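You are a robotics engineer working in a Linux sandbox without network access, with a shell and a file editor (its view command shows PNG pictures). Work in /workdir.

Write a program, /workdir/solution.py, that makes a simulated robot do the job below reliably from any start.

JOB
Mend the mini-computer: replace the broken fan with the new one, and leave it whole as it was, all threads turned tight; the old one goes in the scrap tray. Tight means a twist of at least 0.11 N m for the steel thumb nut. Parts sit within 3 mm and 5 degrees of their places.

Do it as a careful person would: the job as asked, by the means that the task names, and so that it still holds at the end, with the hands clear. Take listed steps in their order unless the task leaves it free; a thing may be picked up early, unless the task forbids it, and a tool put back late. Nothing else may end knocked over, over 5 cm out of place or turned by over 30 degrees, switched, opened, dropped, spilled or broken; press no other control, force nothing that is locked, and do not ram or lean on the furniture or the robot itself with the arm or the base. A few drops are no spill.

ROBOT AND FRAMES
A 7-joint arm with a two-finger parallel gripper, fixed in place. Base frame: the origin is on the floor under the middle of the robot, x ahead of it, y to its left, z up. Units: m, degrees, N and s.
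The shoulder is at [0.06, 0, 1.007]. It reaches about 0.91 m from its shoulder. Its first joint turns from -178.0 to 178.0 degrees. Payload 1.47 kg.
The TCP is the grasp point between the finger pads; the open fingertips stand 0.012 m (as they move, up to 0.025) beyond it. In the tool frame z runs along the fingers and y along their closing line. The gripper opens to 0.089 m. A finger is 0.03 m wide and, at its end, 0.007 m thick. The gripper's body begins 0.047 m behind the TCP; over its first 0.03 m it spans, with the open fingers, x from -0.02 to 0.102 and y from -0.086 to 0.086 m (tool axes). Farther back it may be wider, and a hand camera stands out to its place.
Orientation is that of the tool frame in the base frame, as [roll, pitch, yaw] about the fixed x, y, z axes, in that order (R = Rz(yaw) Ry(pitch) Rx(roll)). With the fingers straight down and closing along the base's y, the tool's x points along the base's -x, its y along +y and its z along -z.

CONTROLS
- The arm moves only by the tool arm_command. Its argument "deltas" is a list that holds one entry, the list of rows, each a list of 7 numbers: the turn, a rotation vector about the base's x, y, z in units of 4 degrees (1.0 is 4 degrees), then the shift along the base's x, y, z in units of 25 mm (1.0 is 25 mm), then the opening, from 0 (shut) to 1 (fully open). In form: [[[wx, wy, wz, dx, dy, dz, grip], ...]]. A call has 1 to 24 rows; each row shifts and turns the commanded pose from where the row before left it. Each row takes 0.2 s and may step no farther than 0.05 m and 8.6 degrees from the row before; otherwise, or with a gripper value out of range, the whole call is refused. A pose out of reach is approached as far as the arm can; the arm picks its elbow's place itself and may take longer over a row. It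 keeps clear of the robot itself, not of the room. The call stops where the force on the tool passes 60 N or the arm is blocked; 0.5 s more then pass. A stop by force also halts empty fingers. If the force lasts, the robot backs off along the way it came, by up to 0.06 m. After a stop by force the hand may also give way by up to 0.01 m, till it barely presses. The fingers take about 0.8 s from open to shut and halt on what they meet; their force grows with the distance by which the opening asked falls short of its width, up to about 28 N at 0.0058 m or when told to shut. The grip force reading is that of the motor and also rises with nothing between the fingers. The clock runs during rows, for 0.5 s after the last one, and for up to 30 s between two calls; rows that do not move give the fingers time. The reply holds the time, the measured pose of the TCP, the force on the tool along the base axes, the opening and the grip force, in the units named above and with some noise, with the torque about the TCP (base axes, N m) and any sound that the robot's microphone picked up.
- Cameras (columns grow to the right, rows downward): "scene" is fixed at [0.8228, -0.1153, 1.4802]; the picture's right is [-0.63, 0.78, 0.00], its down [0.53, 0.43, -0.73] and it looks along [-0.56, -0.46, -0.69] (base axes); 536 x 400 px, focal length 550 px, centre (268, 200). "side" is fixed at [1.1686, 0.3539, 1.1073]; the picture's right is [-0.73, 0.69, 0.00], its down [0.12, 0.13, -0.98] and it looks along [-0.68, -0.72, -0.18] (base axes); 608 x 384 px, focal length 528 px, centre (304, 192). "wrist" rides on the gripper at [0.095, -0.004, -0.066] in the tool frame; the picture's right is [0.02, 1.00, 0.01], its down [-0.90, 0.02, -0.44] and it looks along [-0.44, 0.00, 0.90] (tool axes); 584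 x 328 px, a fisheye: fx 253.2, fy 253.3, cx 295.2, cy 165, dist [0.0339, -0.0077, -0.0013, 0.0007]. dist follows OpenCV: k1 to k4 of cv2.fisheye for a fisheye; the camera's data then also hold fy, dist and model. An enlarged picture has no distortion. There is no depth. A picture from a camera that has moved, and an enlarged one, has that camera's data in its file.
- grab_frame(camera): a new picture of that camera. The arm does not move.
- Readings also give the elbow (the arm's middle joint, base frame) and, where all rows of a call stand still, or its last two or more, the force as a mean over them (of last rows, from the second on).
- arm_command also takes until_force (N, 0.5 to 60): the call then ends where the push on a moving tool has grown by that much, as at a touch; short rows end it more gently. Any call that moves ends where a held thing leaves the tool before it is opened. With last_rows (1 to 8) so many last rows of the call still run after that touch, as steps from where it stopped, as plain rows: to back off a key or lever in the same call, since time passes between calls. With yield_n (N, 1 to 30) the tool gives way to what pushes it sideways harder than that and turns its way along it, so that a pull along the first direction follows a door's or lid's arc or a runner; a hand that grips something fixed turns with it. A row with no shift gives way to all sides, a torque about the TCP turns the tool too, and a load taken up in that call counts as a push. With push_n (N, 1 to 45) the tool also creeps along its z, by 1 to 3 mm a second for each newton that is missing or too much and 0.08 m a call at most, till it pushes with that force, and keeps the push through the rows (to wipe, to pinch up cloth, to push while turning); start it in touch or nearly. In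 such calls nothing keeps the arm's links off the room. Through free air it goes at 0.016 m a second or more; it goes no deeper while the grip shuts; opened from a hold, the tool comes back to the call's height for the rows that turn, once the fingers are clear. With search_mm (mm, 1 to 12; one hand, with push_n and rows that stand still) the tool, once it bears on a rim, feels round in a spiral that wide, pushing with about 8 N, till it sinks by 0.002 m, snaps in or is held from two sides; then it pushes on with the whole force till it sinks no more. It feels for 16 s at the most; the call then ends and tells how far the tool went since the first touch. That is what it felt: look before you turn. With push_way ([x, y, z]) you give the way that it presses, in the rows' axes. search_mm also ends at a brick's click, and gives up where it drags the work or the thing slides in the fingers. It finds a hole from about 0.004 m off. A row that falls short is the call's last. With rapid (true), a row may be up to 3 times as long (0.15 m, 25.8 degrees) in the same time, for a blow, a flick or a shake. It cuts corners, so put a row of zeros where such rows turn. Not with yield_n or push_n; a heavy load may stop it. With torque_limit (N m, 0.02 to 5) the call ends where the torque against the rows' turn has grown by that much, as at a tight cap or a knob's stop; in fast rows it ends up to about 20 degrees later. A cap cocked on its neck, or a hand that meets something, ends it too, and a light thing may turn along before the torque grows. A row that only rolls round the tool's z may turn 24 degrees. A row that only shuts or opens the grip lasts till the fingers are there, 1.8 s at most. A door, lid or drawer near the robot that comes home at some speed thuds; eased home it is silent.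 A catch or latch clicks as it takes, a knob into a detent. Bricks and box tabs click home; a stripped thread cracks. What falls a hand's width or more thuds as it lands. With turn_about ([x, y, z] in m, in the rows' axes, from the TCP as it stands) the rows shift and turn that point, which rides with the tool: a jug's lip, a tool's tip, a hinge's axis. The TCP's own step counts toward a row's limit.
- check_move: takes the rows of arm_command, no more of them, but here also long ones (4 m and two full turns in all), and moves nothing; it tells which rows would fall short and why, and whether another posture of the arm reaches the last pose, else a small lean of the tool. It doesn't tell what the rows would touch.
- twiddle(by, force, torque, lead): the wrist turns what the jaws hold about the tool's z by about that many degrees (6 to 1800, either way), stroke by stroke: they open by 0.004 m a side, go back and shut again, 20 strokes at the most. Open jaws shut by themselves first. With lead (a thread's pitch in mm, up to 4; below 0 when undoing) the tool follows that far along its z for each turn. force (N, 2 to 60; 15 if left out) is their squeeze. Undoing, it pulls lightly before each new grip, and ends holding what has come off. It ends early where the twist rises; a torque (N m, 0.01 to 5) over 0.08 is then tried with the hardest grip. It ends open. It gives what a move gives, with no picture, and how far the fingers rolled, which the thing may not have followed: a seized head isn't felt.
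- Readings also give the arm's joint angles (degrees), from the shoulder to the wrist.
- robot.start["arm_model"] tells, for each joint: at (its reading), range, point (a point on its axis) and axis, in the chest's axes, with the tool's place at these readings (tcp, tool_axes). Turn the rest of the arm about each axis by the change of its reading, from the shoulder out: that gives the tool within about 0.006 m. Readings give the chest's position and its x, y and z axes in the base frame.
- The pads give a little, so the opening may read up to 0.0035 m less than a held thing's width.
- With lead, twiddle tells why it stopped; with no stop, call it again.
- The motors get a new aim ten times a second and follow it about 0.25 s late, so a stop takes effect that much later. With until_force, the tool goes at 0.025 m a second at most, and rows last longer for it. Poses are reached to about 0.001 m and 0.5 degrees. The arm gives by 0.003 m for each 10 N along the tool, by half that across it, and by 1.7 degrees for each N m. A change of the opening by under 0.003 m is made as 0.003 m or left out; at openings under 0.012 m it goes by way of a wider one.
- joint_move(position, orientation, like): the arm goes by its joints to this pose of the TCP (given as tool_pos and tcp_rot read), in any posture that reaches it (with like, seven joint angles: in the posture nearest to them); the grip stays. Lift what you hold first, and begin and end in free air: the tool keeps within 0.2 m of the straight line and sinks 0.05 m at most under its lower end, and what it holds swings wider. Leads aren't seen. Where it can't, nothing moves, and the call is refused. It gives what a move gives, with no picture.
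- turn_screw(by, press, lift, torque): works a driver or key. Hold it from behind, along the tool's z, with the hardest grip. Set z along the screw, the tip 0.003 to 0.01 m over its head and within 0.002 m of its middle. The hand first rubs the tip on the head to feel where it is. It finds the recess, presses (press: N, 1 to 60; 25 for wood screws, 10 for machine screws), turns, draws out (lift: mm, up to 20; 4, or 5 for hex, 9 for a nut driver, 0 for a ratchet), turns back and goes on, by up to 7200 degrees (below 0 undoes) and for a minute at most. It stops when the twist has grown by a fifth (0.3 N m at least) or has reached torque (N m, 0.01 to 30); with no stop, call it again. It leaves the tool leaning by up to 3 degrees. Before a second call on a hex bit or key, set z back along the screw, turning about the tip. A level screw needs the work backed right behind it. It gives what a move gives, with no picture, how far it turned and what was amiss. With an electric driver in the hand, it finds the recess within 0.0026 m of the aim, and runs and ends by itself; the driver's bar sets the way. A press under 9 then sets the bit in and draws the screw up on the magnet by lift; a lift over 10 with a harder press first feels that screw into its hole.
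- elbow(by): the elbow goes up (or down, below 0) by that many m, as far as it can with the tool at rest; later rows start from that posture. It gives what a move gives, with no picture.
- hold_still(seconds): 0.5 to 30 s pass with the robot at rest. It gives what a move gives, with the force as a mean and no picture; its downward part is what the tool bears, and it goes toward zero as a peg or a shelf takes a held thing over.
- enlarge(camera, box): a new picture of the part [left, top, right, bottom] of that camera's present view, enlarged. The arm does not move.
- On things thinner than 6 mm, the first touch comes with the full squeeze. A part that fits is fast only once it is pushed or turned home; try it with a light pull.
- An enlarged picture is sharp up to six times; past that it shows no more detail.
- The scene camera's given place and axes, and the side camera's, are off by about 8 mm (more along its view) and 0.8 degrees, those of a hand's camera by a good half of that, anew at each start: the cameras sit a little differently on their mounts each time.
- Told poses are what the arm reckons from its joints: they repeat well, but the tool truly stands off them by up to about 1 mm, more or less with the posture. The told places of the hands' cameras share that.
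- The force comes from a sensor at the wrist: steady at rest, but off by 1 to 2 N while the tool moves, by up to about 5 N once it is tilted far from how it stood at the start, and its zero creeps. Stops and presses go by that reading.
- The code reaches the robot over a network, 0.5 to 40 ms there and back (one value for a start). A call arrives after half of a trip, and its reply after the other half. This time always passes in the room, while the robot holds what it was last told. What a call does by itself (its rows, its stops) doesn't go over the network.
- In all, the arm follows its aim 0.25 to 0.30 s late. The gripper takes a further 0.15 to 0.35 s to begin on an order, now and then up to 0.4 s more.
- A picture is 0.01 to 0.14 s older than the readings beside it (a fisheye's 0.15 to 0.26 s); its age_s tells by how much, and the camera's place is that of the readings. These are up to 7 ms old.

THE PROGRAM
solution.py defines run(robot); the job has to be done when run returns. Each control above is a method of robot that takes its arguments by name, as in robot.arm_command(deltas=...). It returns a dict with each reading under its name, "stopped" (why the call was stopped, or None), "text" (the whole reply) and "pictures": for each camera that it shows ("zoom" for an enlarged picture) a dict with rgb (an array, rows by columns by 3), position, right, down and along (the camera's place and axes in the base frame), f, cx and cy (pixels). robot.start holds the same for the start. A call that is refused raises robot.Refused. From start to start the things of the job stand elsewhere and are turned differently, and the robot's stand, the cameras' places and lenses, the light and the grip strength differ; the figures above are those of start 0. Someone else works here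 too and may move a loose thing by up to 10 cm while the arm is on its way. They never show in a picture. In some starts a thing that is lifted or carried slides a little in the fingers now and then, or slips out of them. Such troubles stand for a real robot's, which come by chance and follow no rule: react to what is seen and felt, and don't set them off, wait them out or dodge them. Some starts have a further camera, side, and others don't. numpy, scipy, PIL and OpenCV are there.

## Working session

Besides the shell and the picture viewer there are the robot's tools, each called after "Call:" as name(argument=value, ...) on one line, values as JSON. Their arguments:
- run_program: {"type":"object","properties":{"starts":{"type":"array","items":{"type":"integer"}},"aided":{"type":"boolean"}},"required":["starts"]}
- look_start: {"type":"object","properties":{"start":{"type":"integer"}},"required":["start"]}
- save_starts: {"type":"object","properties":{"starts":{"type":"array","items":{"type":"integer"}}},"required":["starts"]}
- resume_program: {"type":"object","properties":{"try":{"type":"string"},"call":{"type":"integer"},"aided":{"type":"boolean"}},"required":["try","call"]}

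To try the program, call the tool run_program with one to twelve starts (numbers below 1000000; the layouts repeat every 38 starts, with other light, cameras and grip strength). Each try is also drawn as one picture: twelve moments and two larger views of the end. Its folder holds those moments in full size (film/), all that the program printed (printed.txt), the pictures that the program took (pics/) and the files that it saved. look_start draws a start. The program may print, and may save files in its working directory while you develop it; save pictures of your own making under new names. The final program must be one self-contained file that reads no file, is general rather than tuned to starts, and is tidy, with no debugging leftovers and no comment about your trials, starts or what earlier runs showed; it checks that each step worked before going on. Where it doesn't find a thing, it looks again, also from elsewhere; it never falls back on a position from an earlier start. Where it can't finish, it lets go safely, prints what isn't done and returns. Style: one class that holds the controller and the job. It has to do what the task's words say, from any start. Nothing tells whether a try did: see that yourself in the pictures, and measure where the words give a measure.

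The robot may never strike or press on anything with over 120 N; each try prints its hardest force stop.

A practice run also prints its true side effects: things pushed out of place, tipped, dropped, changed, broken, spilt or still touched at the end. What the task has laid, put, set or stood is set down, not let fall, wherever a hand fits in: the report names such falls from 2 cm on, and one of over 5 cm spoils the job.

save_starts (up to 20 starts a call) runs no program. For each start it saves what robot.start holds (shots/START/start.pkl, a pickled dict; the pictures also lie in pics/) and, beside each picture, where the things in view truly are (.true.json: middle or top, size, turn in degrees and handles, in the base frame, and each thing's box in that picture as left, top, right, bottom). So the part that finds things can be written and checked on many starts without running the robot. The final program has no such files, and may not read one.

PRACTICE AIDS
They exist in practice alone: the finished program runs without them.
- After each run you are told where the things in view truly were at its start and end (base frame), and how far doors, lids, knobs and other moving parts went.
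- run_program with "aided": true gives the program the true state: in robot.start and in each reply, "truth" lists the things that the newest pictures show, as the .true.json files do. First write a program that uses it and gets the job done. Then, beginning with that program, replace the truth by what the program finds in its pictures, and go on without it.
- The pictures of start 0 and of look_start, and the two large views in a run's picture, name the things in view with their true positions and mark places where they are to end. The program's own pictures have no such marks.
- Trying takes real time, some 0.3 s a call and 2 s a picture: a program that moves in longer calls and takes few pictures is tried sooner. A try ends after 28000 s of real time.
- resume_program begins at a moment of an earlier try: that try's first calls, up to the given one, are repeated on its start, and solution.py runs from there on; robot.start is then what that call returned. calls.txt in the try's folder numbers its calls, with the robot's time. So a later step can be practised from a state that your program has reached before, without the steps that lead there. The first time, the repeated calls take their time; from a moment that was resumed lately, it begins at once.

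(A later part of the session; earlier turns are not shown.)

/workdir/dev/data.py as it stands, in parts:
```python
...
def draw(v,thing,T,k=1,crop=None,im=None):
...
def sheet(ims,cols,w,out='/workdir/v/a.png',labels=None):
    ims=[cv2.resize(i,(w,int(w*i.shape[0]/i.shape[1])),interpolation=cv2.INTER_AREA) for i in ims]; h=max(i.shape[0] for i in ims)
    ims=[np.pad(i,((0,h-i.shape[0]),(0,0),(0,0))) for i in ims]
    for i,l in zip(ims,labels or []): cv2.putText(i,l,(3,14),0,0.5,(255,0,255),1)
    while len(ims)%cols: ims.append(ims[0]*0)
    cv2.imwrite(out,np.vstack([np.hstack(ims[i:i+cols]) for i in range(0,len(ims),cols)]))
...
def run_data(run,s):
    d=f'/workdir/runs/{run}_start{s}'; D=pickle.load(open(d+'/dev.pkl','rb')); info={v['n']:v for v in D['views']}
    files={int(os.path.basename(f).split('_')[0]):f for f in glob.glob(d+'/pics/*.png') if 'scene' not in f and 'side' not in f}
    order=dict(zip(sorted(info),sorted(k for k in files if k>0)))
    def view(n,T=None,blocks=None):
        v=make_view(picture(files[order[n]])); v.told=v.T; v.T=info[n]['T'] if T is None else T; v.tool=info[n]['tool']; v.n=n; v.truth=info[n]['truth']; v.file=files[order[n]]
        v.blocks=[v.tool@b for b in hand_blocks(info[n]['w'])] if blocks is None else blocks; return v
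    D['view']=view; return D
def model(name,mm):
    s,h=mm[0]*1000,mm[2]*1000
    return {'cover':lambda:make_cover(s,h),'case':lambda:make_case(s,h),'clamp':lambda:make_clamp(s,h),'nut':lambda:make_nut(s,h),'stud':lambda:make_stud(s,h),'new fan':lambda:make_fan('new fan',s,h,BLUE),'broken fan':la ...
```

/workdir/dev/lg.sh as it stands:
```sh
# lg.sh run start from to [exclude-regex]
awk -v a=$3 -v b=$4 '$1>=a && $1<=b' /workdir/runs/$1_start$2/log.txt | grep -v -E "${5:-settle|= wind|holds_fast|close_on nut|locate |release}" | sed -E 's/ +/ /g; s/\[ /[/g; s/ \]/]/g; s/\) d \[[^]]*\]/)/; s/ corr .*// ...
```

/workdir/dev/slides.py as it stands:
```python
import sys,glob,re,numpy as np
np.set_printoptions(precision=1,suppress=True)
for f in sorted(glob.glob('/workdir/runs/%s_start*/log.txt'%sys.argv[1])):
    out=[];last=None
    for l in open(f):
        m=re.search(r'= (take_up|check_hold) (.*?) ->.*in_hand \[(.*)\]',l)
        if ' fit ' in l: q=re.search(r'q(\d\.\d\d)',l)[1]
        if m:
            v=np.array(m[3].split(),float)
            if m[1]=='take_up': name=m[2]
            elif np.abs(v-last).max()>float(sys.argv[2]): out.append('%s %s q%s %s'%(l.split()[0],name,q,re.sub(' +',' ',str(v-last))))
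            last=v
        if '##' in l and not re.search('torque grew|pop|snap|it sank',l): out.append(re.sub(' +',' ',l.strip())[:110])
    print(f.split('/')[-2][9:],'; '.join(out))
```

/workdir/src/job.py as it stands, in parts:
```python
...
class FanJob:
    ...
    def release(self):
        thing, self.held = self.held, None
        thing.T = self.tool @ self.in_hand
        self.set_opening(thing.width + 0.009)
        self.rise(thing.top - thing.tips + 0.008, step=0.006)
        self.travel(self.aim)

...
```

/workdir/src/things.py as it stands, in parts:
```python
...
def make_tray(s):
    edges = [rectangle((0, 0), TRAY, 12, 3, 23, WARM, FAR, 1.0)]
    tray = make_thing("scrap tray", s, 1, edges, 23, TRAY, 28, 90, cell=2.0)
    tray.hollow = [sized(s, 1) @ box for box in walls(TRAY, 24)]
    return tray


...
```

Call:
run_program(starts=[2,5,8,10,11,12,13,14,16,17,31,37], aided=true)

```text
start 2: the program ran to its end; ended at 1124 s after 729 calls; force stops 0; side effects: none; picture: runs/019_start2/film.png
truly, at the start (base frame, m): new fan middle [0.226, -0.457, 0.691], turned 45.0 degrees; vented cover middle [0.372, -0.593, 0.753], turned 179.0 degrees; steel thumb nut middle [0.443, -0.539, 0.754], turned 179.0 degrees; steel thumb nut middle [0.302, -0.647, 0.754], turned 179.0 degrees; scrap top [0.188, -0.602, 0.687], turned -97.0 degrees; mini computer middle [0.372, -0.593, 0.716], turned 179.0 degrees; scrap tray middle [0.188, -0.602, 0.696], turned -97.0 degrees
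truly, at the end (base frame, m): new fan middle [0.394, -0.591, 0.714], turned 89.0 degrees; vented cover middle [0.373, -0.591, 0.753], turned 179.0 degrees; steel thumb nut middle [0.443, -0.537, 0.754], turned -75.0 degrees; steel thumb nut middle [0.303, -0.645, 0.754], turned -75.0 degrees; broken fan middle [0.186, -0.597, 0.695], turned 84.0 degrees; scrap top [0.188, -0.602, 0.687], turned -97.0 degrees; mini computer middle [0.373, -0.591, 0.716], turned 179.0 degrees; scrap tray middle [0.188, -0.602, 0.696], turned -97.0 degrees; leaflet middle [0.433, -0.831, 0.81], turned -176.0 degrees
Done.
t 1124.0 calls 729

start 5: the program ran to its end; ended at 1292 s after 888 calls; force stops 0; side effects: none; picture: runs/019_start5/film.png
truly, at the start (base frame, m): new fan middle [0.17, -0.387, 0.705], turned 138.0 degrees; vented cover middle [0.254, -0.532, 0.765], turned 169.0 degrees; steel thumb nut middle [0.327, -0.493, 0.766], turned 169.0 degrees; steel thumb nut middle [0.18, -0.57, 0.766], turned 169.0 degrees; scrap top [0.013, -0.479, 0.701], turned -86.0 degrees; mini computer middle [0.254, -0.532, 0.729], turned 169.0 degrees; scrap tray middle [0.013, -0.479, 0.709], turned -86.0 degrees; leaflet middle [0.246, -0.764, 0.821], turned 173.0 degrees
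truly, at the end (base frame, m): new fan middle [0.273, -0.535, 0.727], turned 169.0 degrees; vented cover middle [0.254, -0.531, 0.765], turned 169.0 degrees; steel thumb nut middle [0.327, -0.492, 0.766], turned -24.0 degrees; steel thumb nut middle [0.096, -0.601, 0.705], turned -94.0 degrees; broken fan middle [0.012, -0.489, 0.709], turned 94.0 degrees; scrap top [0.013, -0.479, 0.701], turned -86.0 degrees; mini computer middle [0.254, -0.531, 0.729], turned 169.0 degrees; scrap tray middle [0.013, -0.479, 0.709], turned -86.0 degrees; leaflet middle [0.246, -0.764, 0.821], turned 173.0 degrees; white plug middle [-0.24, -0.472, 0.703], turned -93.0 degrees; black plug middle [-0.217, -0.336, 0.703], turned -95.0 degrees
Trying again: the nut is no longer where it was
Trying again: the nut is no longer where it was
Trying again: the nut is not to be seen in the fingers
Trying again: the nut is not to be seen in the fingers
Trying again: the nut is not to be seen in the fingers
Trying again: the nut is not to be seen in the fingers
Not done: tightening the nuts, and all that comes after it.
t 1291.7 calls 888

start 8: the program ran to its end; ended at 511 s after 337 calls; force stops 0; side effects: none; picture: runs/019_start8/film.png
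truly, at the start (base frame, m): new fan middle [0.065, -0.358, 0.788], turned -106.0 degrees; vented cover middle [0.317, -0.501, 0.852], turned -170.0 degrees; steel thumb nut middle [0.383, -0.428, 0.853], turned -170.0 degrees; steel thumb nut middle [0.251, -0.575, 0.853], turned -170.0 degrees; scrap top [0.128, -0.547, 0.785], turned -87.0 degrees
truly, at the end (base frame, m): new fan middle [0.065, -0.358, 0.788], turned -106.0 degrees; vented cover middle [0.317, -0.501, 0.852], turned -170.0 degrees; steel thumb nut middle [0.365, -0.35, 0.79], turned -1.0 degrees; steel thumb nut middle [0.251, -0.575, 0.853], turned -170.0 degrees; scrap top [0.128, -0.547, 0.785], turned -87.0 degrees; mini computer middle [0.317, -0.501, 0.814], turned -170.0 degrees; scrap tray middle [0.128, -0.547, 0.794], turned -87.0 degrees; leaflet middle [0.202, -0.816, 0.92], turned -168.0 degrees
Trying again: the nut is not to be seen
Trying again: a pose is out of reach
Trying again: a pose is out of reach
Not done: taking off the nuts, and all that comes after it.
t 511.1 calls 337

start 10: the program ran to its end; ended at 1057 s after 691 calls; force stops 0; side effects: none; picture: runs/019_start10/film.png
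truly, at the start (base frame, m): new fan middle [0.239, -0.613, 0.807], turned 128.0 degrees; vented cover middle [0.41, -0.516, 0.867], turned 168.0 degrees; steel thumb nut middle [0.502, -0.47, 0.868], turned 168.0 degrees; steel thumb nut middle [0.318, -0.562, 0.868], turned 168.0 degrees; scrap top [0.166, -0.422, 0.804], turned 20.0 degrees; scrap tray middle [0.166, -0.422, 0.812], turned 20.0 degrees; mini computer middle [0.41, -0.516, 0.831], turned 168.0 degrees
truly, at the end (base frame, m): new fan middle [0.433, -0.52, 0.829], turned -102.0 degrees; vented cover middle [0.408, -0.515, 0.867], turned 168.0 degrees; steel thumb nut middle [0.501, -0.468, 0.868], turned -157.0 degrees; steel thumb nut middle [0.318, -0.562, 0.868], turned -125.0 degrees; broken fan middle [0.167, -0.426, 0.811], turned 109.0 degrees; scrap top [0.166, -0.423, 0.804], turned 20.0 degrees; mini computer middle [0.409, -0.515, 0.831], turned 169.0 degrees; leaflet middle [0.314, -0.821, 0.941], turned 176.0 degrees; scrap tray middle [0.166, -0.423, 0.812], turned 20.0 degrees
Done.
t 1057.3 calls 691

start 11: the program ran to its end; ended at 1140 s after 759 calls; force stops 0; side effects: none; picture: runs/019_start11/film.png
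truly, at the start (base frame, m): new fan middle [0.183, -0.388, 0.706], turned -26.0 degrees; vented cover middle [0.466, -0.465, 0.764], turned -175.0 degrees; steel thumb nut middle [0.532, -0.403, 0.764], turned -175.0 degrees; steel thumb nut middle [0.4, -0.527, 0.764], turned -175.0 degrees; scrap top [0.276, -0.522, 0.702], turned 131.0 degrees; scrap tray middle [0.276, -0.522, 0.71], turned 131.0 degrees; black plug middle [-0.011, -0.368, 0.704], turned -83.0 degrees; mini computer middle [0.466, -0.465, 0.729], turned -175.0 degrees; white plug middle [-0.019, -0.459, 0.704], turned -118.0 degrees
truly, at the end (base frame, m): new fan middle [0.485, -0.458, 0.727], turned 94.0 degrees; vented cover middle [0.464, -0.459, 0.764], turned -175.0 degrees; steel thumb nut middle [0.53, -0.397, 0.764], turned -15.0 degrees; steel thumb nut middle [0.398, -0.522, 0.764], turned 12.0 degrees; broken fan middle [0.278, -0.525, 0.71], turned 132.0 degrees; scrap top [0.276, -0.522, 0.702], turned 131.0 degrees; mini computer middle [0.464, -0.46, 0.729], turned -175.0 degrees; scrap tray middle [0.276, -0.522, 0.71], turned 131.0 degrees; leaflet middle [0.392, -0.773, 0.822], turned 168.0 degrees
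Done.
t 1139.7 calls 759

start 12: the program ran to its end; ended at 1226 s after 789 calls; force stops 0; side effects: none; picture: runs/019_start12/film.png
truly, at the start (base frame, m): new fan middle [0.188, -0.386, 0.808], turned -4.0 degrees; vented cover middle [0.443, -0.503, 0.872], turned -180.0 degrees; steel thumb nut middle [0.517, -0.444, 0.873], turned -180.0 degrees; steel thumb nut middle [0.369, -0.563, 0.873], turned -180.0 degrees; scrap top [0.154, -0.582, 0.805], turned 162.0 degrees; mini computer middle [0.443, -0.503, 0.834], turned -180.0 degrees
truly, at the end (base frame, m): new fan middle [0.464, -0.502, 0.831], turned 89.0 degrees; vented cover middle [0.442, -0.502, 0.872], turned 180.0 degrees; steel thumb nut middle [0.517, -0.443, 0.873], turned -75.0 degrees; steel thumb nut middle [0.367, -0.561, 0.873], turned -53.0 degrees; broken fan middle [0.154, -0.587, 0.813], turned 72.0 degrees; scrap top [0.154, -0.582, 0.805], turned 162.0 degrees; mini computer middle [0.442, -0.502, 0.834], turned 180.0 degrees; leaflet middle [0.51, -0.796, 0.943], turned 173.0 degrees; scrap tray middle [0.154, -0.582, 0.815], turned 162.0 degrees
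Done.
t 1225.6 calls 789

start 13: the program ran to its end; ended at 969 s after 694 calls; force stops 0; side effects: none; picture: runs/019_start13/film.png
truly, at the start (base frame, m): new fan middle [0.179, -0.667, 0.694], turned 165.0 degrees; vented cover middle [0.321, -0.549, 0.757], turned 164.0 degrees; steel thumb nut middle [0.4, -0.517, 0.758], turned 164.0 degrees; steel thumb nut middle [0.243, -0.581, 0.758], turned 164.0 degrees; scrap top [0.117, -0.536, 0.69], turned -4.0 degrees; mini computer middle [0.321, -0.549, 0.72], turned 164.0 degrees; scrap tray middle [0.117, -0.536, 0.698], turned -4.0 degrees
truly, at the end (base frame, m): new fan middle [0.34, -0.553, 0.717], turned -106.0 degrees; vented cover middle [0.322, -0.548, 0.757], turned 164.0 degrees; steel thumb nut middle [0.33, -0.406, 0.694], turned 78.0 degrees; steel thumb nut middle [0.209, -0.429, 0.696], turned 111.0 degrees; broken fan middle [0.117, -0.545, 0.698], turned 86.0 degrees; scrap top [0.117, -0.537, 0.69], turned -4.0 degrees; mini computer middle [0.321, -0.548, 0.72], turned 164.0 degrees; adapter pack middle [0.86, -0.583, 0.733], turned -133.0 degrees
Trying again: the nut is no longer where it was
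Trying again: the nut is not to be seen
Trying again: the nut is not to be seen
Not done: tightening the nuts, and all that comes after it.
t 968.9 calls 694

start 14: the program ran to its end; ended at 1079 s after 700 calls; force stops 0; side effects: none; picture: runs/019_start14/film.png
truly, at the start (base frame, m): new fan middle [-0.005, -0.445, 0.761], turned 29.0 degrees; vented cover middle [0.339, -0.5, 0.819], turned -177.0 degrees; steel thumb nut middle [0.402, -0.444, 0.82], turned -177.0 degrees; steel thumb nut middle [0.275, -0.556, 0.82], turned -177.0 degrees; scrap top [0.127, -0.585, 0.758], turned -177.0 degrees; black plug middle [-0.134, -0.402, 0.76], turned -84.0 degrees; scrap tray middle [0.127, -0.585, 0.765], turned -177.0 degrees; white plug middle [-0.153, -0.524, 0.76], turned -68.0 degrees
truly, at the end (base frame, m): new fan middle [0.358, -0.498, 0.782], turned 91.0 degrees; vented cover middle [0.338, -0.499, 0.819], turned -178.0 degrees; steel thumb nut middle [0.403, -0.444, 0.82], turned -68.0 degrees; steel thumb nut middle [0.274, -0.553, 0.82], turned -65.0 degrees; broken fan middle [0.128, -0.589, 0.765], turned 93.0 degrees; scrap top [0.127, -0.585, 0.758], turned -177.0 degrees; mini computer middle [0.339, -0.498, 0.785], turned -178.0 degrees; scrap tray middle [0.127, -0.585, 0.765], turned -177.0 degrees; leaflet middle [0.402, -0.787, 0.879], turned -164.0 degrees
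Done.
t 1078.9 calls 700

start 16: the program ran to its end; ended at 1115 s after 703 calls; force stops 4, the hardest at 83 N; side effects: mc case was pushed out of place; picture: runs/019_start16/film.png
truly, at the start (base frame, m): new fan middle [0.388, -0.509, 0.7], turned 107.0 degrees; vented cover middle [0.4, -0.62, 0.755], turned -172.0 degrees; steel thumb nut middle [0.457, -0.56, 0.756], turned -172.0 degrees; steel thumb nut middle [0.343, -0.681, 0.757], turned 4.0 degrees; scrap top [0.22, -0.662, 0.697], turned -139.0 degrees; black plug middle [-0.057, -0.465, 0.699], turned -92.0 degrees; white plug middle [-0.084, -0.539, 0.698], turned -141.0 degrees; scrap tray middle [0.22, -0.662, 0.705], turned -139.0 degrees; mini computer middle [0.4, -0.62, 0.722], turned -172.0 degrees
truly, at the end (base frame, m): new fan middle [0.4, -0.493, 0.725], turned 174.0 degrees; vented cover middle [0.56, -0.54, 0.704], turned 98.0 degrees; blue fan clamp middle [0.401, -0.494, 0.74], turned 175.0 degrees; steel thumb nut middle [0.292, -0.514, 0.702], turned 5.0 degrees; steel thumb nut middle [0.224, -0.517, 0.702], turned -40.0 degrees; broken fan middle [0.22, -0.661, 0.704], turned 132.0 degrees; scrap top [0.22, -0.662, 0.697], turned -139.0 degrees; mini computer middle [0.38, -0.491, 0.73], turned 174.0 degrees; scrap tray middle [0.22, -0.662, 0.705], turned -139.0 degrees; leaflet middle [0.308, -0.91, 0.816], turned 165.0 degrees
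Trying again: the scrap tray is no longer where it was
Trying again: the clamp doesn't sit in its place
Trying again: stopped in row 2: the force on the tool passed its limit at 77 N (the readings are from after the stop); the commanded pose is now the measured one
Trying again: stopped in row 3: the arm was blocked; the commanded pose is now the measured one
Trying again: stopped in row 3: the force on the tool passed its limit at 64 N (the readings are from after the stop); the commanded pose is now the measured one
Trying again: stopped in row 2: the force on the tool passed its limit at 80 N (the readings are from after the stop); the commanded pose is now the measured one
Trying again: stopped in row 2: the force on the tool passed its limit at 83 N (the readings are from after the stop); the commanded pose is now the measured one
Not done: fitting the clamp, and all that comes after it.
t 1114.7 calls 703

start 17: the program ran to its end; ended at 1368 s after 822 calls; force stops 0; side effects: none; picture: runs/019_start17/film.png
truly, at the start (base frame, m): new fan middle [0.145, -0.733, 0.728], turned 6.0 degrees; vented cover middle [0.337, -0.624, 0.788], turned 156.0 degrees; steel thumb nut middle [0.439, -0.597, 0.789], turned -84.0 degrees; steel thumb nut middle [0.235, -0.651, 0.789], turned 151.0 degrees; scrap top [0.084, -0.584, 0.724], turned -94.0 degrees; mini computer middle [0.337, -0.624, 0.752], turned 156.0 degrees
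truly, at the end (base frame, m): new fan middle [0.358, -0.634, 0.75], turned 66.0 degrees; vented cover middle [0.336, -0.624, 0.788], turned 155.0 degrees; steel thumb nut middle [0.438, -0.599, 0.788], turned 175.0 degrees; steel thumb nut middle [0.233, -0.649, 0.788], turned -13.0 degrees; broken fan middle [0.084, -0.589, 0.732], turned 87.0 degrees; scrap top [0.084, -0.584, 0.724], turned -94.0 degrees; mini computer middle [0.336, -0.624, 0.752], turned 155.0 degrees; scrap tray middle [0.084, -0.584, 0.733], turned -94.0 degrees; leaflet middle [0.224, -0.897, 0.859], turned 176.0 degrees
Done.
t 1368.1 calls 822

start 31: the program ran to its end; ended at 788 s after 491 calls; force stops 0; side effects: none; picture: runs/019_start31/film.png
truly, at the start (base frame, m): new fan middle [0.293, -0.521, 0.67], turned 1.0 degrees; vented cover middle [0.239, -0.682, 0.73], turned -166.0 degrees; steel thumb nut middle [0.293, -0.611, 0.731], turned -56.0 degrees; steel thumb nut middle [0.186, -0.753, 0.731], turned -14.0 degrees; scrap top [0.017, -0.67, 0.666], turned -140.0 degrees; mini computer middle [0.239, -0.682, 0.694], turned -166.0 degrees; scrap tray middle [0.017, -0.67, 0.674], turned -140.0 degrees; black plug middle [-0.207, -0.464, 0.668], turned -94.0 degrees
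truly, at the end (base frame, m): new fan middle [0.254, -0.558, 0.67], turned 2.0 degrees; vented cover middle [0.438, -0.571, 0.674], turned 179.0 degrees; blue fan clamp middle [0.111, -0.499, 0.67], turned 180.0 degrees; steel thumb nut middle [0.192, -0.554, 0.672], turned -9.0 degrees; steel thumb nut middle [0.126, -0.571, 0.672], turned -62.0 degrees; broken fan middle [0.019, -0.674, 0.673], turned 130.0 degrees; scrap top [0.017, -0.671, 0.666], turned -140.0 degrees; mini computer middle [0.239, -0.683, 0.694], turned -165.0 degrees; scrap tray middle [0.017, -0.671, 0.674], turned -140.0 degrees; leaflet middle [0.206, -0.934, 0.787], turned 161.0 degrees
Trying again: the new fan is no longer where it was
Trying again: the new fan is no longer where it was
Trying again: the new fan is no longer where it was
Not done: fitting the new fan, and all that comes after it.
t 787.6 calls 491

start 37: the program ran to its end; ended at 1828 s after 1036 calls; force stops 0; side effects: none; picture: runs/019_start37/film.png
truly, at the start (base frame, m): new fan middle [0.161, -0.533, 0.671], turned 62.0 degrees; vented cover middle [0.502, -0.559, 0.731], turned -160.0 degrees; steel thumb nut middle [0.546, -0.486, 0.732], turned 25.0 degrees; steel thumb nut middle [0.458, -0.633, 0.732], turned -140.0 degrees; scrap top [0.316, -0.619, 0.667], turned 121.0 degrees
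truly, at the end (base frame, m): new fan middle [0.527, -0.549, 0.693], turned -162.0 degrees; vented cover middle [0.507, -0.555, 0.731], turned -163.0 degrees; steel thumb nut middle [0.555, -0.484, 0.731], turned -68.0 degrees; steel thumb nut middle [0.46, -0.626, 0.731], turned 149.0 degrees; broken fan middle [0.315, -0.621, 0.675], turned 121.0 degrees; scrap top [0.316, -0.619, 0.667], turned 121.0 degrees; mini computer middle [0.508, -0.555, 0.695], turned -162.0 degrees; scrap tray middle [0.316, -0.619, 0.675], turned 121.0 degrees; leaflet middle [0.456, -0.854, 0.789], turned -180.0 degrees
Trying again: the nut's thread doesn't catch
Done.
t 1827.9 calls 1036
```

```bash
cd /workdir; for s in 5 13; do grep -E "PRINT" runs/019_start$s/log.txt | cut -c1-80 | head -3; done; t=$(grep -m1 PRINT runs/019_start13/log.txt | awk '{print int($1)}'); sh dev/lg.sh 019 13 $((t-16)) $((t+24)) 'locate |fit cover'; echo;  t=$(grep -m1 PRINT runs/019_start5/log.txt | awk '{print int($1)}'); sh dev/lg.sh 019 5 $((t-16)) $((t+80)) 'locate |fit cover|settle|recover|!!!'
```

```text
1097.0  PRINT Trying again: the nut is no longer where it was
1126.3  PRINT Trying again: the nut is no longer where it was
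1252.8  PRINT Trying again: the nut is not to be seen in the fingers
 795.2  PRINT Trying again: the nut is no longer where it was
 883.9  PRINT Trying again: the nut is not to be seen
 963.3  PRINT Trying again: the nut is not to be seen
 782.3 fit nut [541] q1.00 s1.00 (393.8 -428.3 686.6 y-16.2) TRUE d[-0.8 0.3 -0.6] dy 113.2
 782.3 pick nut (400.0 -514.9 748.4 y51.4) 
 789.7 = settle (393.8 -428.3 735.8 y-46.2) err [-0.07 0.52 0.07 -0.28 0.01 0.3] F[0.5 0.49 0.04]
 794.2 = settle (393.8 -428.3 718.5 y-46.2) err [-0.27 -0.38 0.29 -0.28 0.01 0.3] F[0.48 0.3 0.03]
 795.2 fit nut [552] q0.00 s1.00 (393.8 -428.3 686.6 y-16.2) TRUE d[-63.8 22.3 -2.6] dy 94.2 tilt 90
 795.2 !!! pick InterruptedError('the nut is no longer where it was')
 795.2 PRINT Trying again: the nut is no longer where it was
 795.2 recover 
 799.8 start_nut nut 
 810.3 search nut 564 ['0.01 (393.8 -438.5 686.6 y-16.2)'] from (393.8 -428.3 686.6 y-16.2) 0.0s
 810.3 fit nut [564] q0.00 s1.00 (393.8 -438.5 686.6 y-16.2) TRUE d[-63.8 32.5 -2.6] dy 94.2 tilt 90
 810.3 find nut 
 815.3 fit nut [569] q0.45 s1.00 (333.3 -406.8 686.1 y-0.0) TRUE d[-3.3 0.8 -2.1] dy 78.0 tilt 90

1083.9 fit nut [746] q0.91 s1.00 (99.1 -596.7 699.7 y-10.9) TRUE d[1.9 1.7 -2.7] dy 138.9
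1083.9 pick nut (181.4 -569.5 757.8 y30.0) 
1097.0 fit nut [757] q0.52 s1.00 (98.3 -597.9 699.7 y-10.9) TRUE d[2.7 2.9 -2.7] dy 138.9
1097.0 PRINT Trying again: the nut is no longer where it was
1101.6 start_nut nut 
1116.8 fit nut [770] q0.86 s1.00 (98.9 -597.0 700.0 y-10.9) TRUE d[2.1 2. -3.] dy 138.9
1116.8 pick nut (181.2 -569.6 757.9 y30.0) 
1126.3 fit nut [778] q0.58 s1.00 (98.1 -597.8 700.0 y-10.9) TRUE d[2.9 2.8 -3.] dy 138.9
1126.3 PRINT Trying again: the nut is no longer where it was
1131.0 start_nut nut 
1146.1 fit nut [791] q0.89 s1.00 (98.7 -597.3 700.2 y-10.9) TRUE d[2.3 2.3 -3.2] dy 138.9
1146.1 pick nut (181.3 -569.4 757.9 y30.0) 
1157.0 fit nut [800] q0.67 s1.00 (98.0 -597.9 700.2 y-10.9) TRUE d[3. 2.9 -3.2] dy 138.9
1158.8 = close_on nut tool (98.7 -597.6 731.5 y-131.3 t0.2) F[0.3 0.14 0.37] Tq[-0.04, 0.03, 0.01] w14.4
1158.8 = take_up nut in_hand [0.72 0. -31.27 0.2 -0.1 -0.]
1169.1 fit nut [807] q0.89 s1.00 (181.8 -570.2 774.9 y29.8 t0.2) TRUE d[-3.8 -1.8 -2.9] dy -100.8
1169.1 fit nut [807] q0.89 s1.00 (181.8 -570.2 774.9 y29.8 t0.2) TRUE d[-3.8 -1.8 -2.9] dy -100.8
1169.1 fit nut [807] q0.24 s1.00 (178.8 -571.5 768.3 y29.8 t0.2) TRUE d[-0.8 -0.5 3.7] dy -100.8
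1169.1 fit nut [807] q0.30 s1.00 (187.1 -568.2 769.4 y29.8 t0.2) TRUE d[-9.1 -3.8 2.6] dy -100.8
1169.1 = check_hold view807 in_hand [0.93 0.09 -31.35 0.2 -0.1 -0.]
1169.1 search stud 807 ['0.83 (181.5 -568.9 757.9 y30.0)'] from (181.3 -569.4 757.9 y30.0) 0.0s
1169.1 fit stud [807] q1.00 s1.00 (181.6 -569.0 757.9 y30.0) 
1173.2 = lower_onto (181.6 -569.0 757.9 y30.0) 0.0084 -> 0.0063 tool (180.9 -569.6 795.5 y29.8 t0.4) F[0.3 0.1 0.8] Tq[-0.05, 0.06, 0.01] w14.4
```

```bash
cd /workdir && sh dev/lg.sh 019 5 1174 1256 'locate |fit cover|settle|recover|!!!|stud|fit nut.*q0\.[0-5]|wind' | head -20; python dev/slides.py 019 2.3 | cut -c1-420; grep -h "tilt [1-9]" runs/019_start5/log.txt | tail -3 | cut -c1-200
```

```text
1185.9 = holds_fast 0.0300 -> False tool (182.5 -569.4 798.3 y173.8 t0.1) F[0.19 0.2 0.2] Tq[-0.04, 0.03, 0.0] w14.4
1195.5 fit nut [823] q0.89 s1.00 (180.3 -569.9 775.6 y29.8) TRUE d[-3.3 -2.1 -2.6] dy -100.8
1195.5 fit nut [823] q0.89 s1.00 (180.3 -570.0 775.5 y29.8) TRUE d[-3.3 -2. -2.5] dy -100.8
1195.5 = check_hold view823 in_hand [0.83 0.09 -31.35 0.2 -0.1 -0.]
1200.8 = lower_onto (181.5 -569.1 757.9 y30.0) 0.0084 -> 0.0065 tool (180.9 -570.3 795.7 y29.8 t0.3) F[0.3 0.1 0.7] Tq[-0.03, 0.04, 0.01] w14.4
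1213.6 = holds_fast 0.1700 -> False tool (182.0 -569.1 798.1 y173.9 t0.4) F[0.2 0.21 0.18] Tq[-0.04, 0.04, 0.0] w14.4
1223.2 fit nut [840] q0.89 s1.00 (180.2 -569.3 775.4 y29.8 t0.3) TRUE d[-3.2 -1.7 -2.4] dy -100.8
1223.2 fit nut [840] q0.89 s1.00 (180.2 -569.3 775.4 y29.8 t0.3) TRUE d[-3.2 -1.7 -2.4] dy -100.8
1223.2 = check_hold view840 in_hand [0.71 0.11 -31.46 0.2 -0.1 -0.]
1230.5 = lower_onto (182.1 -568.5 757.9 y30.0) 0.0084 -> 0.0076 tool (181.9 -569.1 796.9 y29.8 t0.5) F[0.3 -0.1 0.7] Tq[-0.03, 0.05, 0.0] w14.4
1243.2 = holds_fast 0.2100 -> False tool (183.4 -568.5 800.0 y173.9 t0.2) F[0.03 0.26 0.17] Tq[-0.05, 0.0, 0.0] w14.4
1252.8 PRINT Trying again: the nut is not to be s in the fingers
10 
11 
12 
13 
14 
16 727.4 cover q0.81 [-1.5 0.3 -5.1 -0. 0. 0. ]; 1049.3 clamp q0.51 [-1.2 -0.1 -0.5 0.1 6.8 0.3]; 1050.9 ## 653 arm_command None stopped in row 2: the force on the tool passed its limit at 77 N (the readings ; 1061.0 clamp q0.49 [-1.2 0.6 -3.8 -0.1 -1.7 -0.6]; 1067.0 clamp q0.56 [-1. 0.3 -3.6 -0.1 -2.4 -0. ]; 1068.6 ## 668 arm_command None stopped in row 3: the arm was blocked; the commanded pose is now the measured 
17 
2 
31 
37 707.1 nut q0.41 [-4.5 -0.1 -0.9 0. 10. 0. ]; 745.2 cover q0.15 [-0.4 0.1 -4.9 0.1 -0.1 -0.1]; 1247.8 nut q0.47 [-5.7 -0.1 -1. 0. 10. 0. ]; 1362.1 nut q0.56 [-1.6 -0. 1.2 0. 10. 0. ]
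5 
8 
1274.2     fit nut [877] q0.34 seen0.89 (118.6 -605.4 709.0 y-10.7 t10.0) d [-0.09 -1.37  0.52  0.    0.    0.  ] TRUE d[-10.6   3.4  -4. ] dyaw -103.3 tilt 26
1274.2     fit nut [877] q0.38 seen1.00 (130.3 -606.2 716.3 y-10.7 t10.0) d [13.1   0.06  8.57  0.    0.    0.  ] TRUE d[-22.3   4.2 -11.3] dyaw -103.3 tilt 26
1274.2     fit nut [877] q0.39 seen1.00 (121.1 -604.5 703.6 y-10.7 t10.0) d [2.19 0.04 0.74 0.   0.   0.  ] TRUE d[-13.1   2.5   1.4] dyaw -103.3 tilt 26
```

```bash
cd /workdir && cat > dev/pv.py <<'EOF'
# pv.py cols width run:start:view[:crop] ...   draws the best fits of that view
exec(open('/workdir/dev/data.py').read())
ims=[]
for a in sys.argv[3:]:
    run,s,n,*c=a.split(':'); D=run_data(run,s); v=D['view'](int(n)); im=np.ascontiguousarray(v.rgb[:,:,::-1])
    fs=[f for f in D['fits'] if f['views'][0][0]==int(n)]
    for name in (dict.fromkeys(f['name'] for f in fs) if c else []):
        f=max((f for f in fs if f['name']==name),key=lambda f:f['q'])
        th=make_tray(1) if name=='scrap tray' else model(name,f['mm']); im=draw(D['view'](*f['views'][0]),th,f['T'],im=im)
    ims.append(im)
sheet(ims,int(sys.argv[1]),int(sys.argv[2]),labels=sys.argv[3:])
EOF
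t=$(grep -m1 PRINT runs/019_start8/log.txt | awk '{print int($1)}'); grep -A12 "remove_nut" runs/019_start8/log.txt | sed -n 14,28p | grep -E "fit|search|find" | sed -E 's/ +/ /g; s/\) d \[[^]]*\]/)/' | cut -c1-150; grep -B3 "out of reach" runs/019_start8/log.txt | cut -c1-150 | head -5;  sh dev/lg.sh 019 31 700 790 'locate |fit case|settle|recover|!!!|PRINT|install|pick' | tail -9
```

```text
 308.2 fit cover [193] q0.94 seen0.86 (316.2 -501.4 839.0 y9.6 t0.0) TRUE d[0.8 0.4 1. ] dyaw 0.4 tilt 0
 312.7 fit nut [196] q0.42 seen1.00 (251.3 -580.3 847.6 y9.6 t0.0) TRUE d[-0.3 5.3 -4.6] dyaw -179.6 tilt 0
 312.7 find nut 
 316.0 fit nut [199] q0.33 seen1.00 (308.9 -496.2 779.5 y0.0 t0.0) TRUE d[-57.9 -78.8 63.5] dyaw -170.0 tilt 0
 320.5 search nut 203 ['0.41 (323.3 -502.2 779.5 y0.0 t0.0)'] from (308.9 -496.2 779.5 y0.0 t0.0) 0.0s
 320.5 fit nut [203] q0.08 seen1.00 (323.5 -502.4 779.0 y0.0 t0.0) TRUE d[-72.5 -72.6 64. ] dyaw -170.0 tilt 0
 320.5 fit nut [199] q0.39 seen1.00 (105.6 -750.1 779.5 y0.0 t0.0) TRUE d[145.4 175.1 63.5] dyaw -170.0 tilt 0
 325.2 search nut 207 ['0.33 (120.6 -739.9 779.5 y0.0 t0.0)'] from (105.6 -750.1 779.5 y0.0 t0.0) 0.0s
 325.2 fit nut [207] q0.24 seen1.00 (121.6 -740.6 779.9 y0.0 t0.0) TRUE d[129.4 165.6 63.1] dyaw -170.0 tilt 0
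 325.2 fit nut [199] q0.33 seen1.00 (365.8 -487.7 779.5 y0.0 t0.0) TRUE d[ -0.8 137.7 0.5] dyaw -1.0 tilt 0
 492.2     fit nut [320] q0.35 seen1.00 (229.1 -439.2 779.5 y-0.0 t0.0) d [-0.32  1.69 -0.    0.    0.   -0.  ] TRUE d[  21.9 -135.8   63.5] dyaw -170
 499.6     search nut 329 ['0.19 (241.1 -453.6 779.5 y-0.0 t0.0)'] from (229.1 -439.2 779.5 y-0.0 t0.0) 0.0s
 499.6     fit nut [329] q0.00 seen1.00 (240.7 -454.0 779.7 y-0.0 t0.0) d [-0.39 -0.37  0.13  0.    0.   -0.  ] TRUE d[  10.3 -121.    63.3] dyaw -170
 501.5     !!! find InterruptedError('a pose is out of reach')
 501.5  PRINT Trying again: a pose is out of reach
 707.7 search new fan 431 ['1.00 (253.8 -557.2 662.2 y0.0)', '0.45 (194.8 -704.2 662.2 y12.9)', '0.41 (174.8 -656.2 662.2 y25.9)'] from (292.8 -521.2 662.2 y0.0) 0.7s
 707.7 fit new fan [431] q0.98 s0.74 (253.8 -557.1 662.3 y1.6) TRUE d[0.2 -0.9 -0.3] dy 0.4
 711.8 fit new fan [434] q0.93 s0.74 (254.0 -558.5 662.2 y1.7) TRUE d[-0. 0.5 -0.2] dy 0.3
 722.2 fit new fan [443] q0.34 s0.74 (253.8 -558.8 662.2 y1.6) TRUE d[0.2 0.8 -0.2] dy 0.4
 738.6 fit new fan [454] q0.89 s0.74 (254.0 -558.7 662.7 y1.7) TRUE d[0. 0.7 -0.7] dy 0.3
 750.3 fit new fan [464] q0.33 s0.74 (253.7 -559.2 662.7 y1.7) TRUE d[0.3 1.2 -0.7] dy 0.3
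 766.5 fit new fan [475] q0.91 s0.74 (253.8 -558.7 662.7 y1.7) TRUE d[0.2 0.7 -0.7] dy 0.3
 779.2 fit new fan [486] q0.34 s0.74 (254.0 -558.9 662.7 y1.7) TRUE d[0. 0.9 -0.7] dy 0.3
 783.9 let_go 
```

```bash
cd /workdir && grep -E "^ *(707.1|1247.8|1252.8) .*fit nut" runs/019_start37/log.txt runs/019_start5/log.txt -h | awk '{print $4}' | uniq | tr '\n' ' '; n=$(grep -m1 -E "^1252.8 .*fit nut" runs/019_start5/log.txt | awk '{print $4}' | tr -d '[]'); m=$(grep -m1 -E "^1247.8 .*fit nut" runs/019_start37/log.txt | awk '{print $4}' | tr -d '[]'); python dev/pv.py 4 400 019:8:196:d 019:31:443:d 019:5:807:d 019:5:$n 019:37:$m:d 019:13:569 019:13:573 019:13:552
```

```text
[384] [751] [859] 
```

View /workdir/v/a.png

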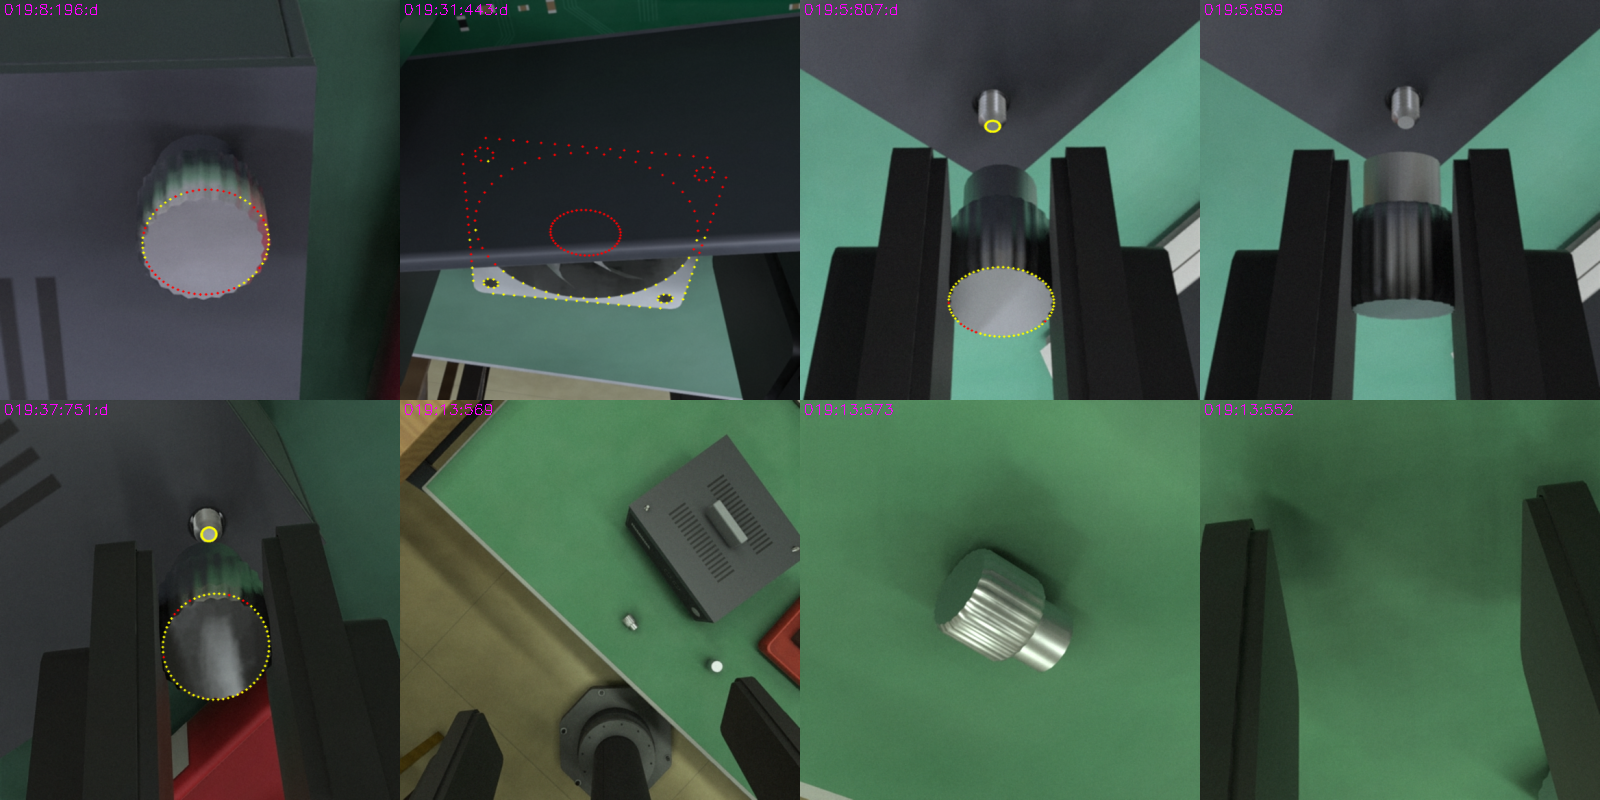

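```bash
cd /workdir
t=$(grep -m1 PRINT runs/019_start16/log.txt | awk '{print int($1)}'); sh dev/lg.sh 019 16 $((t-45)) $((t+12)) | grep -E "tray" | cut -c1-140; t=$(grep -m1 "PRINT.*clamp" runs/019_start16/log.txt | awk '{print int($1)}'); sh dev/lg.sh 019 16 $((t-100)) $((t+32)) 'locate |settle|recover|!!!|pick|release|take_up|close_on|q0\.[0-5].*t[0-9]' | awk '!s[$1 $2 $3]++' | cut -c1-150
```

```text
 800.2 fit scrap tray [467] q1.00 s0.75 (219.9 -661.4 692.3 y41.4) TRUE d[0.1 -0.6 0.7] dy -0.4
 824.7 fit scrap tray [486] q0.39 s0.54 (220.5 -661.8 691.5 y43.7) TRUE d[-0.5 -0.2 1.5] dy -2.7
 843.2 !!! scrap InterruptedError('the scrap tray is no longer where it was')
 843.2 PRINT Trying again: the scrap tray is no longer where it was
 854.2 fit scrap tray [507] q1.00 s0.75 (221.7 -659.6 692.3 y41.4) TRUE d[-1.7 -2.4 0.7] dy -0.4
 906.2 fit case [542] q0.67 s0.61 (400.1 -618.6 692.8 y8.5) TRUE d[-0.1 -0.4 0.2] dy -0.5
 910.5 fit new fan [545] q0.99 s0.74 (388.7 -509.1 692.8 y17.4) TRUE d[-0.7 0.1 0.2] dy -0.4
 922.3 fit new fan [555] q0.98 s0.74 (388.8 -509.2 692.8 y17.3) TRUE d[-0.8 0.2 0.2] dy -0.3
 933.3 fit new fan [562] q0.92 s0.70 (418.8 -614.5 754.4 y8.6 t0.4) TRUE d[0.2 -0.5 0.6] dy 0.4
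 933.3 = check_hold view562 in_hand [-1.28 0.4 -28.43 0.07 9.88 -0.]
 933.3 fit case [562] q0.72 s0.38 (400.2 -618.6 692.6 y8.6) TRUE d[-0.2 -0.4 0.4] dy -0.6
 940.2 = lower_onto (419.4 -615.7 712.9 y8.6) 0.0120 -> -0.0006 tool (415.1 -616.3 740.5 y8.6 t9.9) F[-0.2 -0.1 1.1] Tq[-0.04, -0.02, 0.01] w52.7
 946.0 check_seat new fan 
 950.1 fit case [574] q0.61 s0.61 (399.8 -618.5 692.7 y8.5) TRUE d[0.2 -0.5 0.3] dy -0.5
 950.1 fit new fan [574] q0.97 s0.74 (419.0 -615.2 712.7 y8.6) TRUE d[0. -0.8 0.3] dy 0.4
 950.1 install clamp 
 952.5 fit case [577] q0.64 s0.62 (399.8 -618.6 692.7 y8.5) TRUE d[0.2 -0.4 0.3] dy -0.5
 956.4 fit clamp [580] q0.96 s0.50 (128.1 -524.1 692.7 y-36.5) TRUE d[-0.1 -0.9 0.3] dy -0.5
 967.1 fit clamp [589] q0.87 s0.50 (128.0 -524.1 692.7 y-36.5) TRUE d[-0. -0.9 0.3] dy -0.5
 978.4 fit clamp [596] q0.87 s0.31 (418.8 -615.2 755.2 y8.4 t0.2) TRUE d[-0.8 -0.8 -0.2] dy -0.4
 978.4 = check_hold view596 in_hand [-1.07 0.3 -30.69 -0. 9.16 -0.01]
 978.4 fit case [596] q0.75 s0.38 (400.3 -618.5 692.3 y8.6) TRUE d[-0.3 -0.5 0.7] dy -0.6
 984.4 = lower_onto (419.0 -615.6 726.4 y8.6) 0.0120 -> 0.0018 tool (415.2 -616.7 758.6 y8.8 t9.0) F[-0.4 0.5 1.1] Tq[-0.08, -0.06, 0.01] w10.5
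 984.4 . 600 [0.4153, -0.6168, 0.7585] [-1.08, 1.51, 3.62] [0.01, -0.04, -0.03] 0.0105
 986.0 . 601 [0.4155, -0.6167, 0.7585] [-0.58, 0.16, 4.03] [0.0, -0.05, 0.01] 0.0105
 987.6 . 602 [0.4156, -0.6166, 0.7584] [-0.23, 1.09, 6.27] [0.03, -0.04, -0.01] 0.0105
 989.1 . 603 [0.4156, -0.6167, 0.7583] [-0.75, 2.05, 7.62] [-0.03, -0.06, -0.06] 0.0105
 990.7 ## 604 arm_command snap None [0.4151, -0.6164, 0.7575] [-2.6, 3.5, 9.8] 0.0105
 990.7 . 604 [0.4151, -0.6164, 0.7575] [-2.38, 3.48, 9.75] [0.08, -0.01, 0.01] 0.0105
 992.2 . 605 [0.4152, -0.6165, 0.7575] [-0.56, 0.96, 2.86] [-0.04, -0.05, -0.01] 0.0105
 993.8 = press_home tool (415.2 -616.5 757.5 y8.8 t9.0) F[-0.56 0.96 2.86] Tq[-0.04, -0.05, -0.01] w10.5
 999.2 check_seat clamp 
1004.6 PRINT Trying again: the clamp doesn't sit in its place
1007.8 install clamp 
1010.0 find case 
1014.7 search case 623 ['0.93 (399.1 -618.5 692.8 y8.4)', '0.46 (259.9 -664.1 692.8 y130.8)', '0.45 (523.9 -536.9 692.8 y98.9)'] from (400.3 -618.5 69
1014.7 fit case [623] q0.93 s0.67 (399.6 -618.1 693.1 y8.4) TRUE d[0.4 -0.9 -0.1] dy -0.4
1020.5 fit case [626] q0.66 s0.61 (399.8 -618.7 692.8 y8.5) TRUE d[0.2 -0.3 0.2] dy -0.5
1022.8 fit clamp [629] q0.88 s0.50 (418.9 -615.6 726.6 y8.7) TRUE d[0.1 -0.4 0.4] dy 0.3
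1033.6 fit clamp [638] q0.87 s0.50 (418.8 -615.7 726.6 y8.7) TRUE d[0.2 -0.3 0.4] dy 0.3
```

```bash
cd /workdir && grep -E "^(1004.6|1010.0) .*fit " runs/019_start16/log.txt | cut -c1-90; sh dev/lg.sh 019 16 1034 1052 'locate |settle|recover|!!!|pick|release|take_up|close_on' | awk '!s[$1 $2 $3]++' | cut -c1-150; for s in 2 5 10 11 12 13 14 16 17 31 37; do echo -n "$s: "; for n in "case" "cover" "clamp" "broken fan" "new fan" "scrap tray" nut stud; do grep "fit $n " runs/019_start$s/log.txt | sed -E 's/.*(\[[0-9, ]*\]) q([0-9.]+).*/\1;\2/' | awk -F';' '{if($2>m[$1])m[$1]=$2} END{x=9;for(k in m)if(m[k]<x)x=m[k]; printf "%s ",x}'; done; echo; done; n=$(grep -m1 -E "^1004.6 .*fit case" runs/019_start16/log.txt | awk '{print $4}' | tr -d '[]'); python dev/pv.py 3 530 019:16:486:d 019:16:$n:d 019:16:467:d
```

```text
1004.6    fit case [615] q0.59 seen0.61 (400.0 -618.7 692.5 y8.6 t0.0) d [-0.27 -0.13  0.2
1010.0    fit case [620] q0.55 seen0.61 (400.0 -618.7 692.5 y8.6 t0.0) d [-0.26 -0.11  0.1
1042.4 fit clamp [645] q0.78 s0.30 (418.6 -614.9 755.6 y8.5 t0.7) TRUE d[0.4 -1.1 -0.6] dy 0.5
1042.4 = check_hold view645 in_hand [-0.97 0.4 -30.5 -0.01 8.57 -0.1]
1042.4 search case 645 ['0.58 (399.8 -634.3 692.8 y7.5)'] from (399.8 -618.7 692.8 y8.5) 0.0s
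1042.4 fit case [645] q0.55 s0.41 (400.8 -634.7 692.9 y8.4) TRUE d[-0.8 16.7 27.1] dy -0.4
1042.4 put_aside clamp 
1042.4 = parking_place clamp None -> (392.2 -483.7 692.8 y-6.5)
1049.3 fit clamp [651] q0.71 s0.31 (397.3 -490.2 731.3 y-6.5 t4.6) TRUE d[0.7 -0.8 -4.3] dy 0.5 tilt 6
1049.3 = check_hold view651 in_hand [-2.12 0.34 -31.03 0.05 15.37 0.21]
1050.9 ## 653 arm_command None stopped in row 2: the force on the tool passed its limit at 77 N (the readings are from after the stop); the commanded 
1051.8 PRINT Trying again: stopped in row 2: the force on the tool passed its limit at 77 N (the readings are from after the stop); the commanded pose
2: 0.75 0.93 0.74 0.86 0.98 1.00 0.92 0.78 
5: 0.78 0.89 0.74 0.86 0.94 0.93 0.42 0.88 
10: 0.75 0.91 0.80 0.86 0.93 1.00 0.85 0.78 
11: 0.71 0.89 0.68 0.92 0.92 0.98 0.70 0.85 
12: 0.79 0.90 0.74 0.84 0.92 0.92 0.82 0.78 
13: 0.77 0.93 0.76 0.84 0.95 0.94  9 
14: 0.77 0.93 0.76 0.88 0.93 0.98 0.95 0.75 
16: 0.35 0.92 0.68 0.88 0.94 0.39 0.70 9 
17: 0.76 0.90 0.80 0.93 0.09 1.00 0.80 0.75 
31: 0.77 0.92 0.71 0.90 0.06 1.00 0.70 9 
37: 0.66 0.92 0.83 0.92 0.90 1.00 0.62  
```

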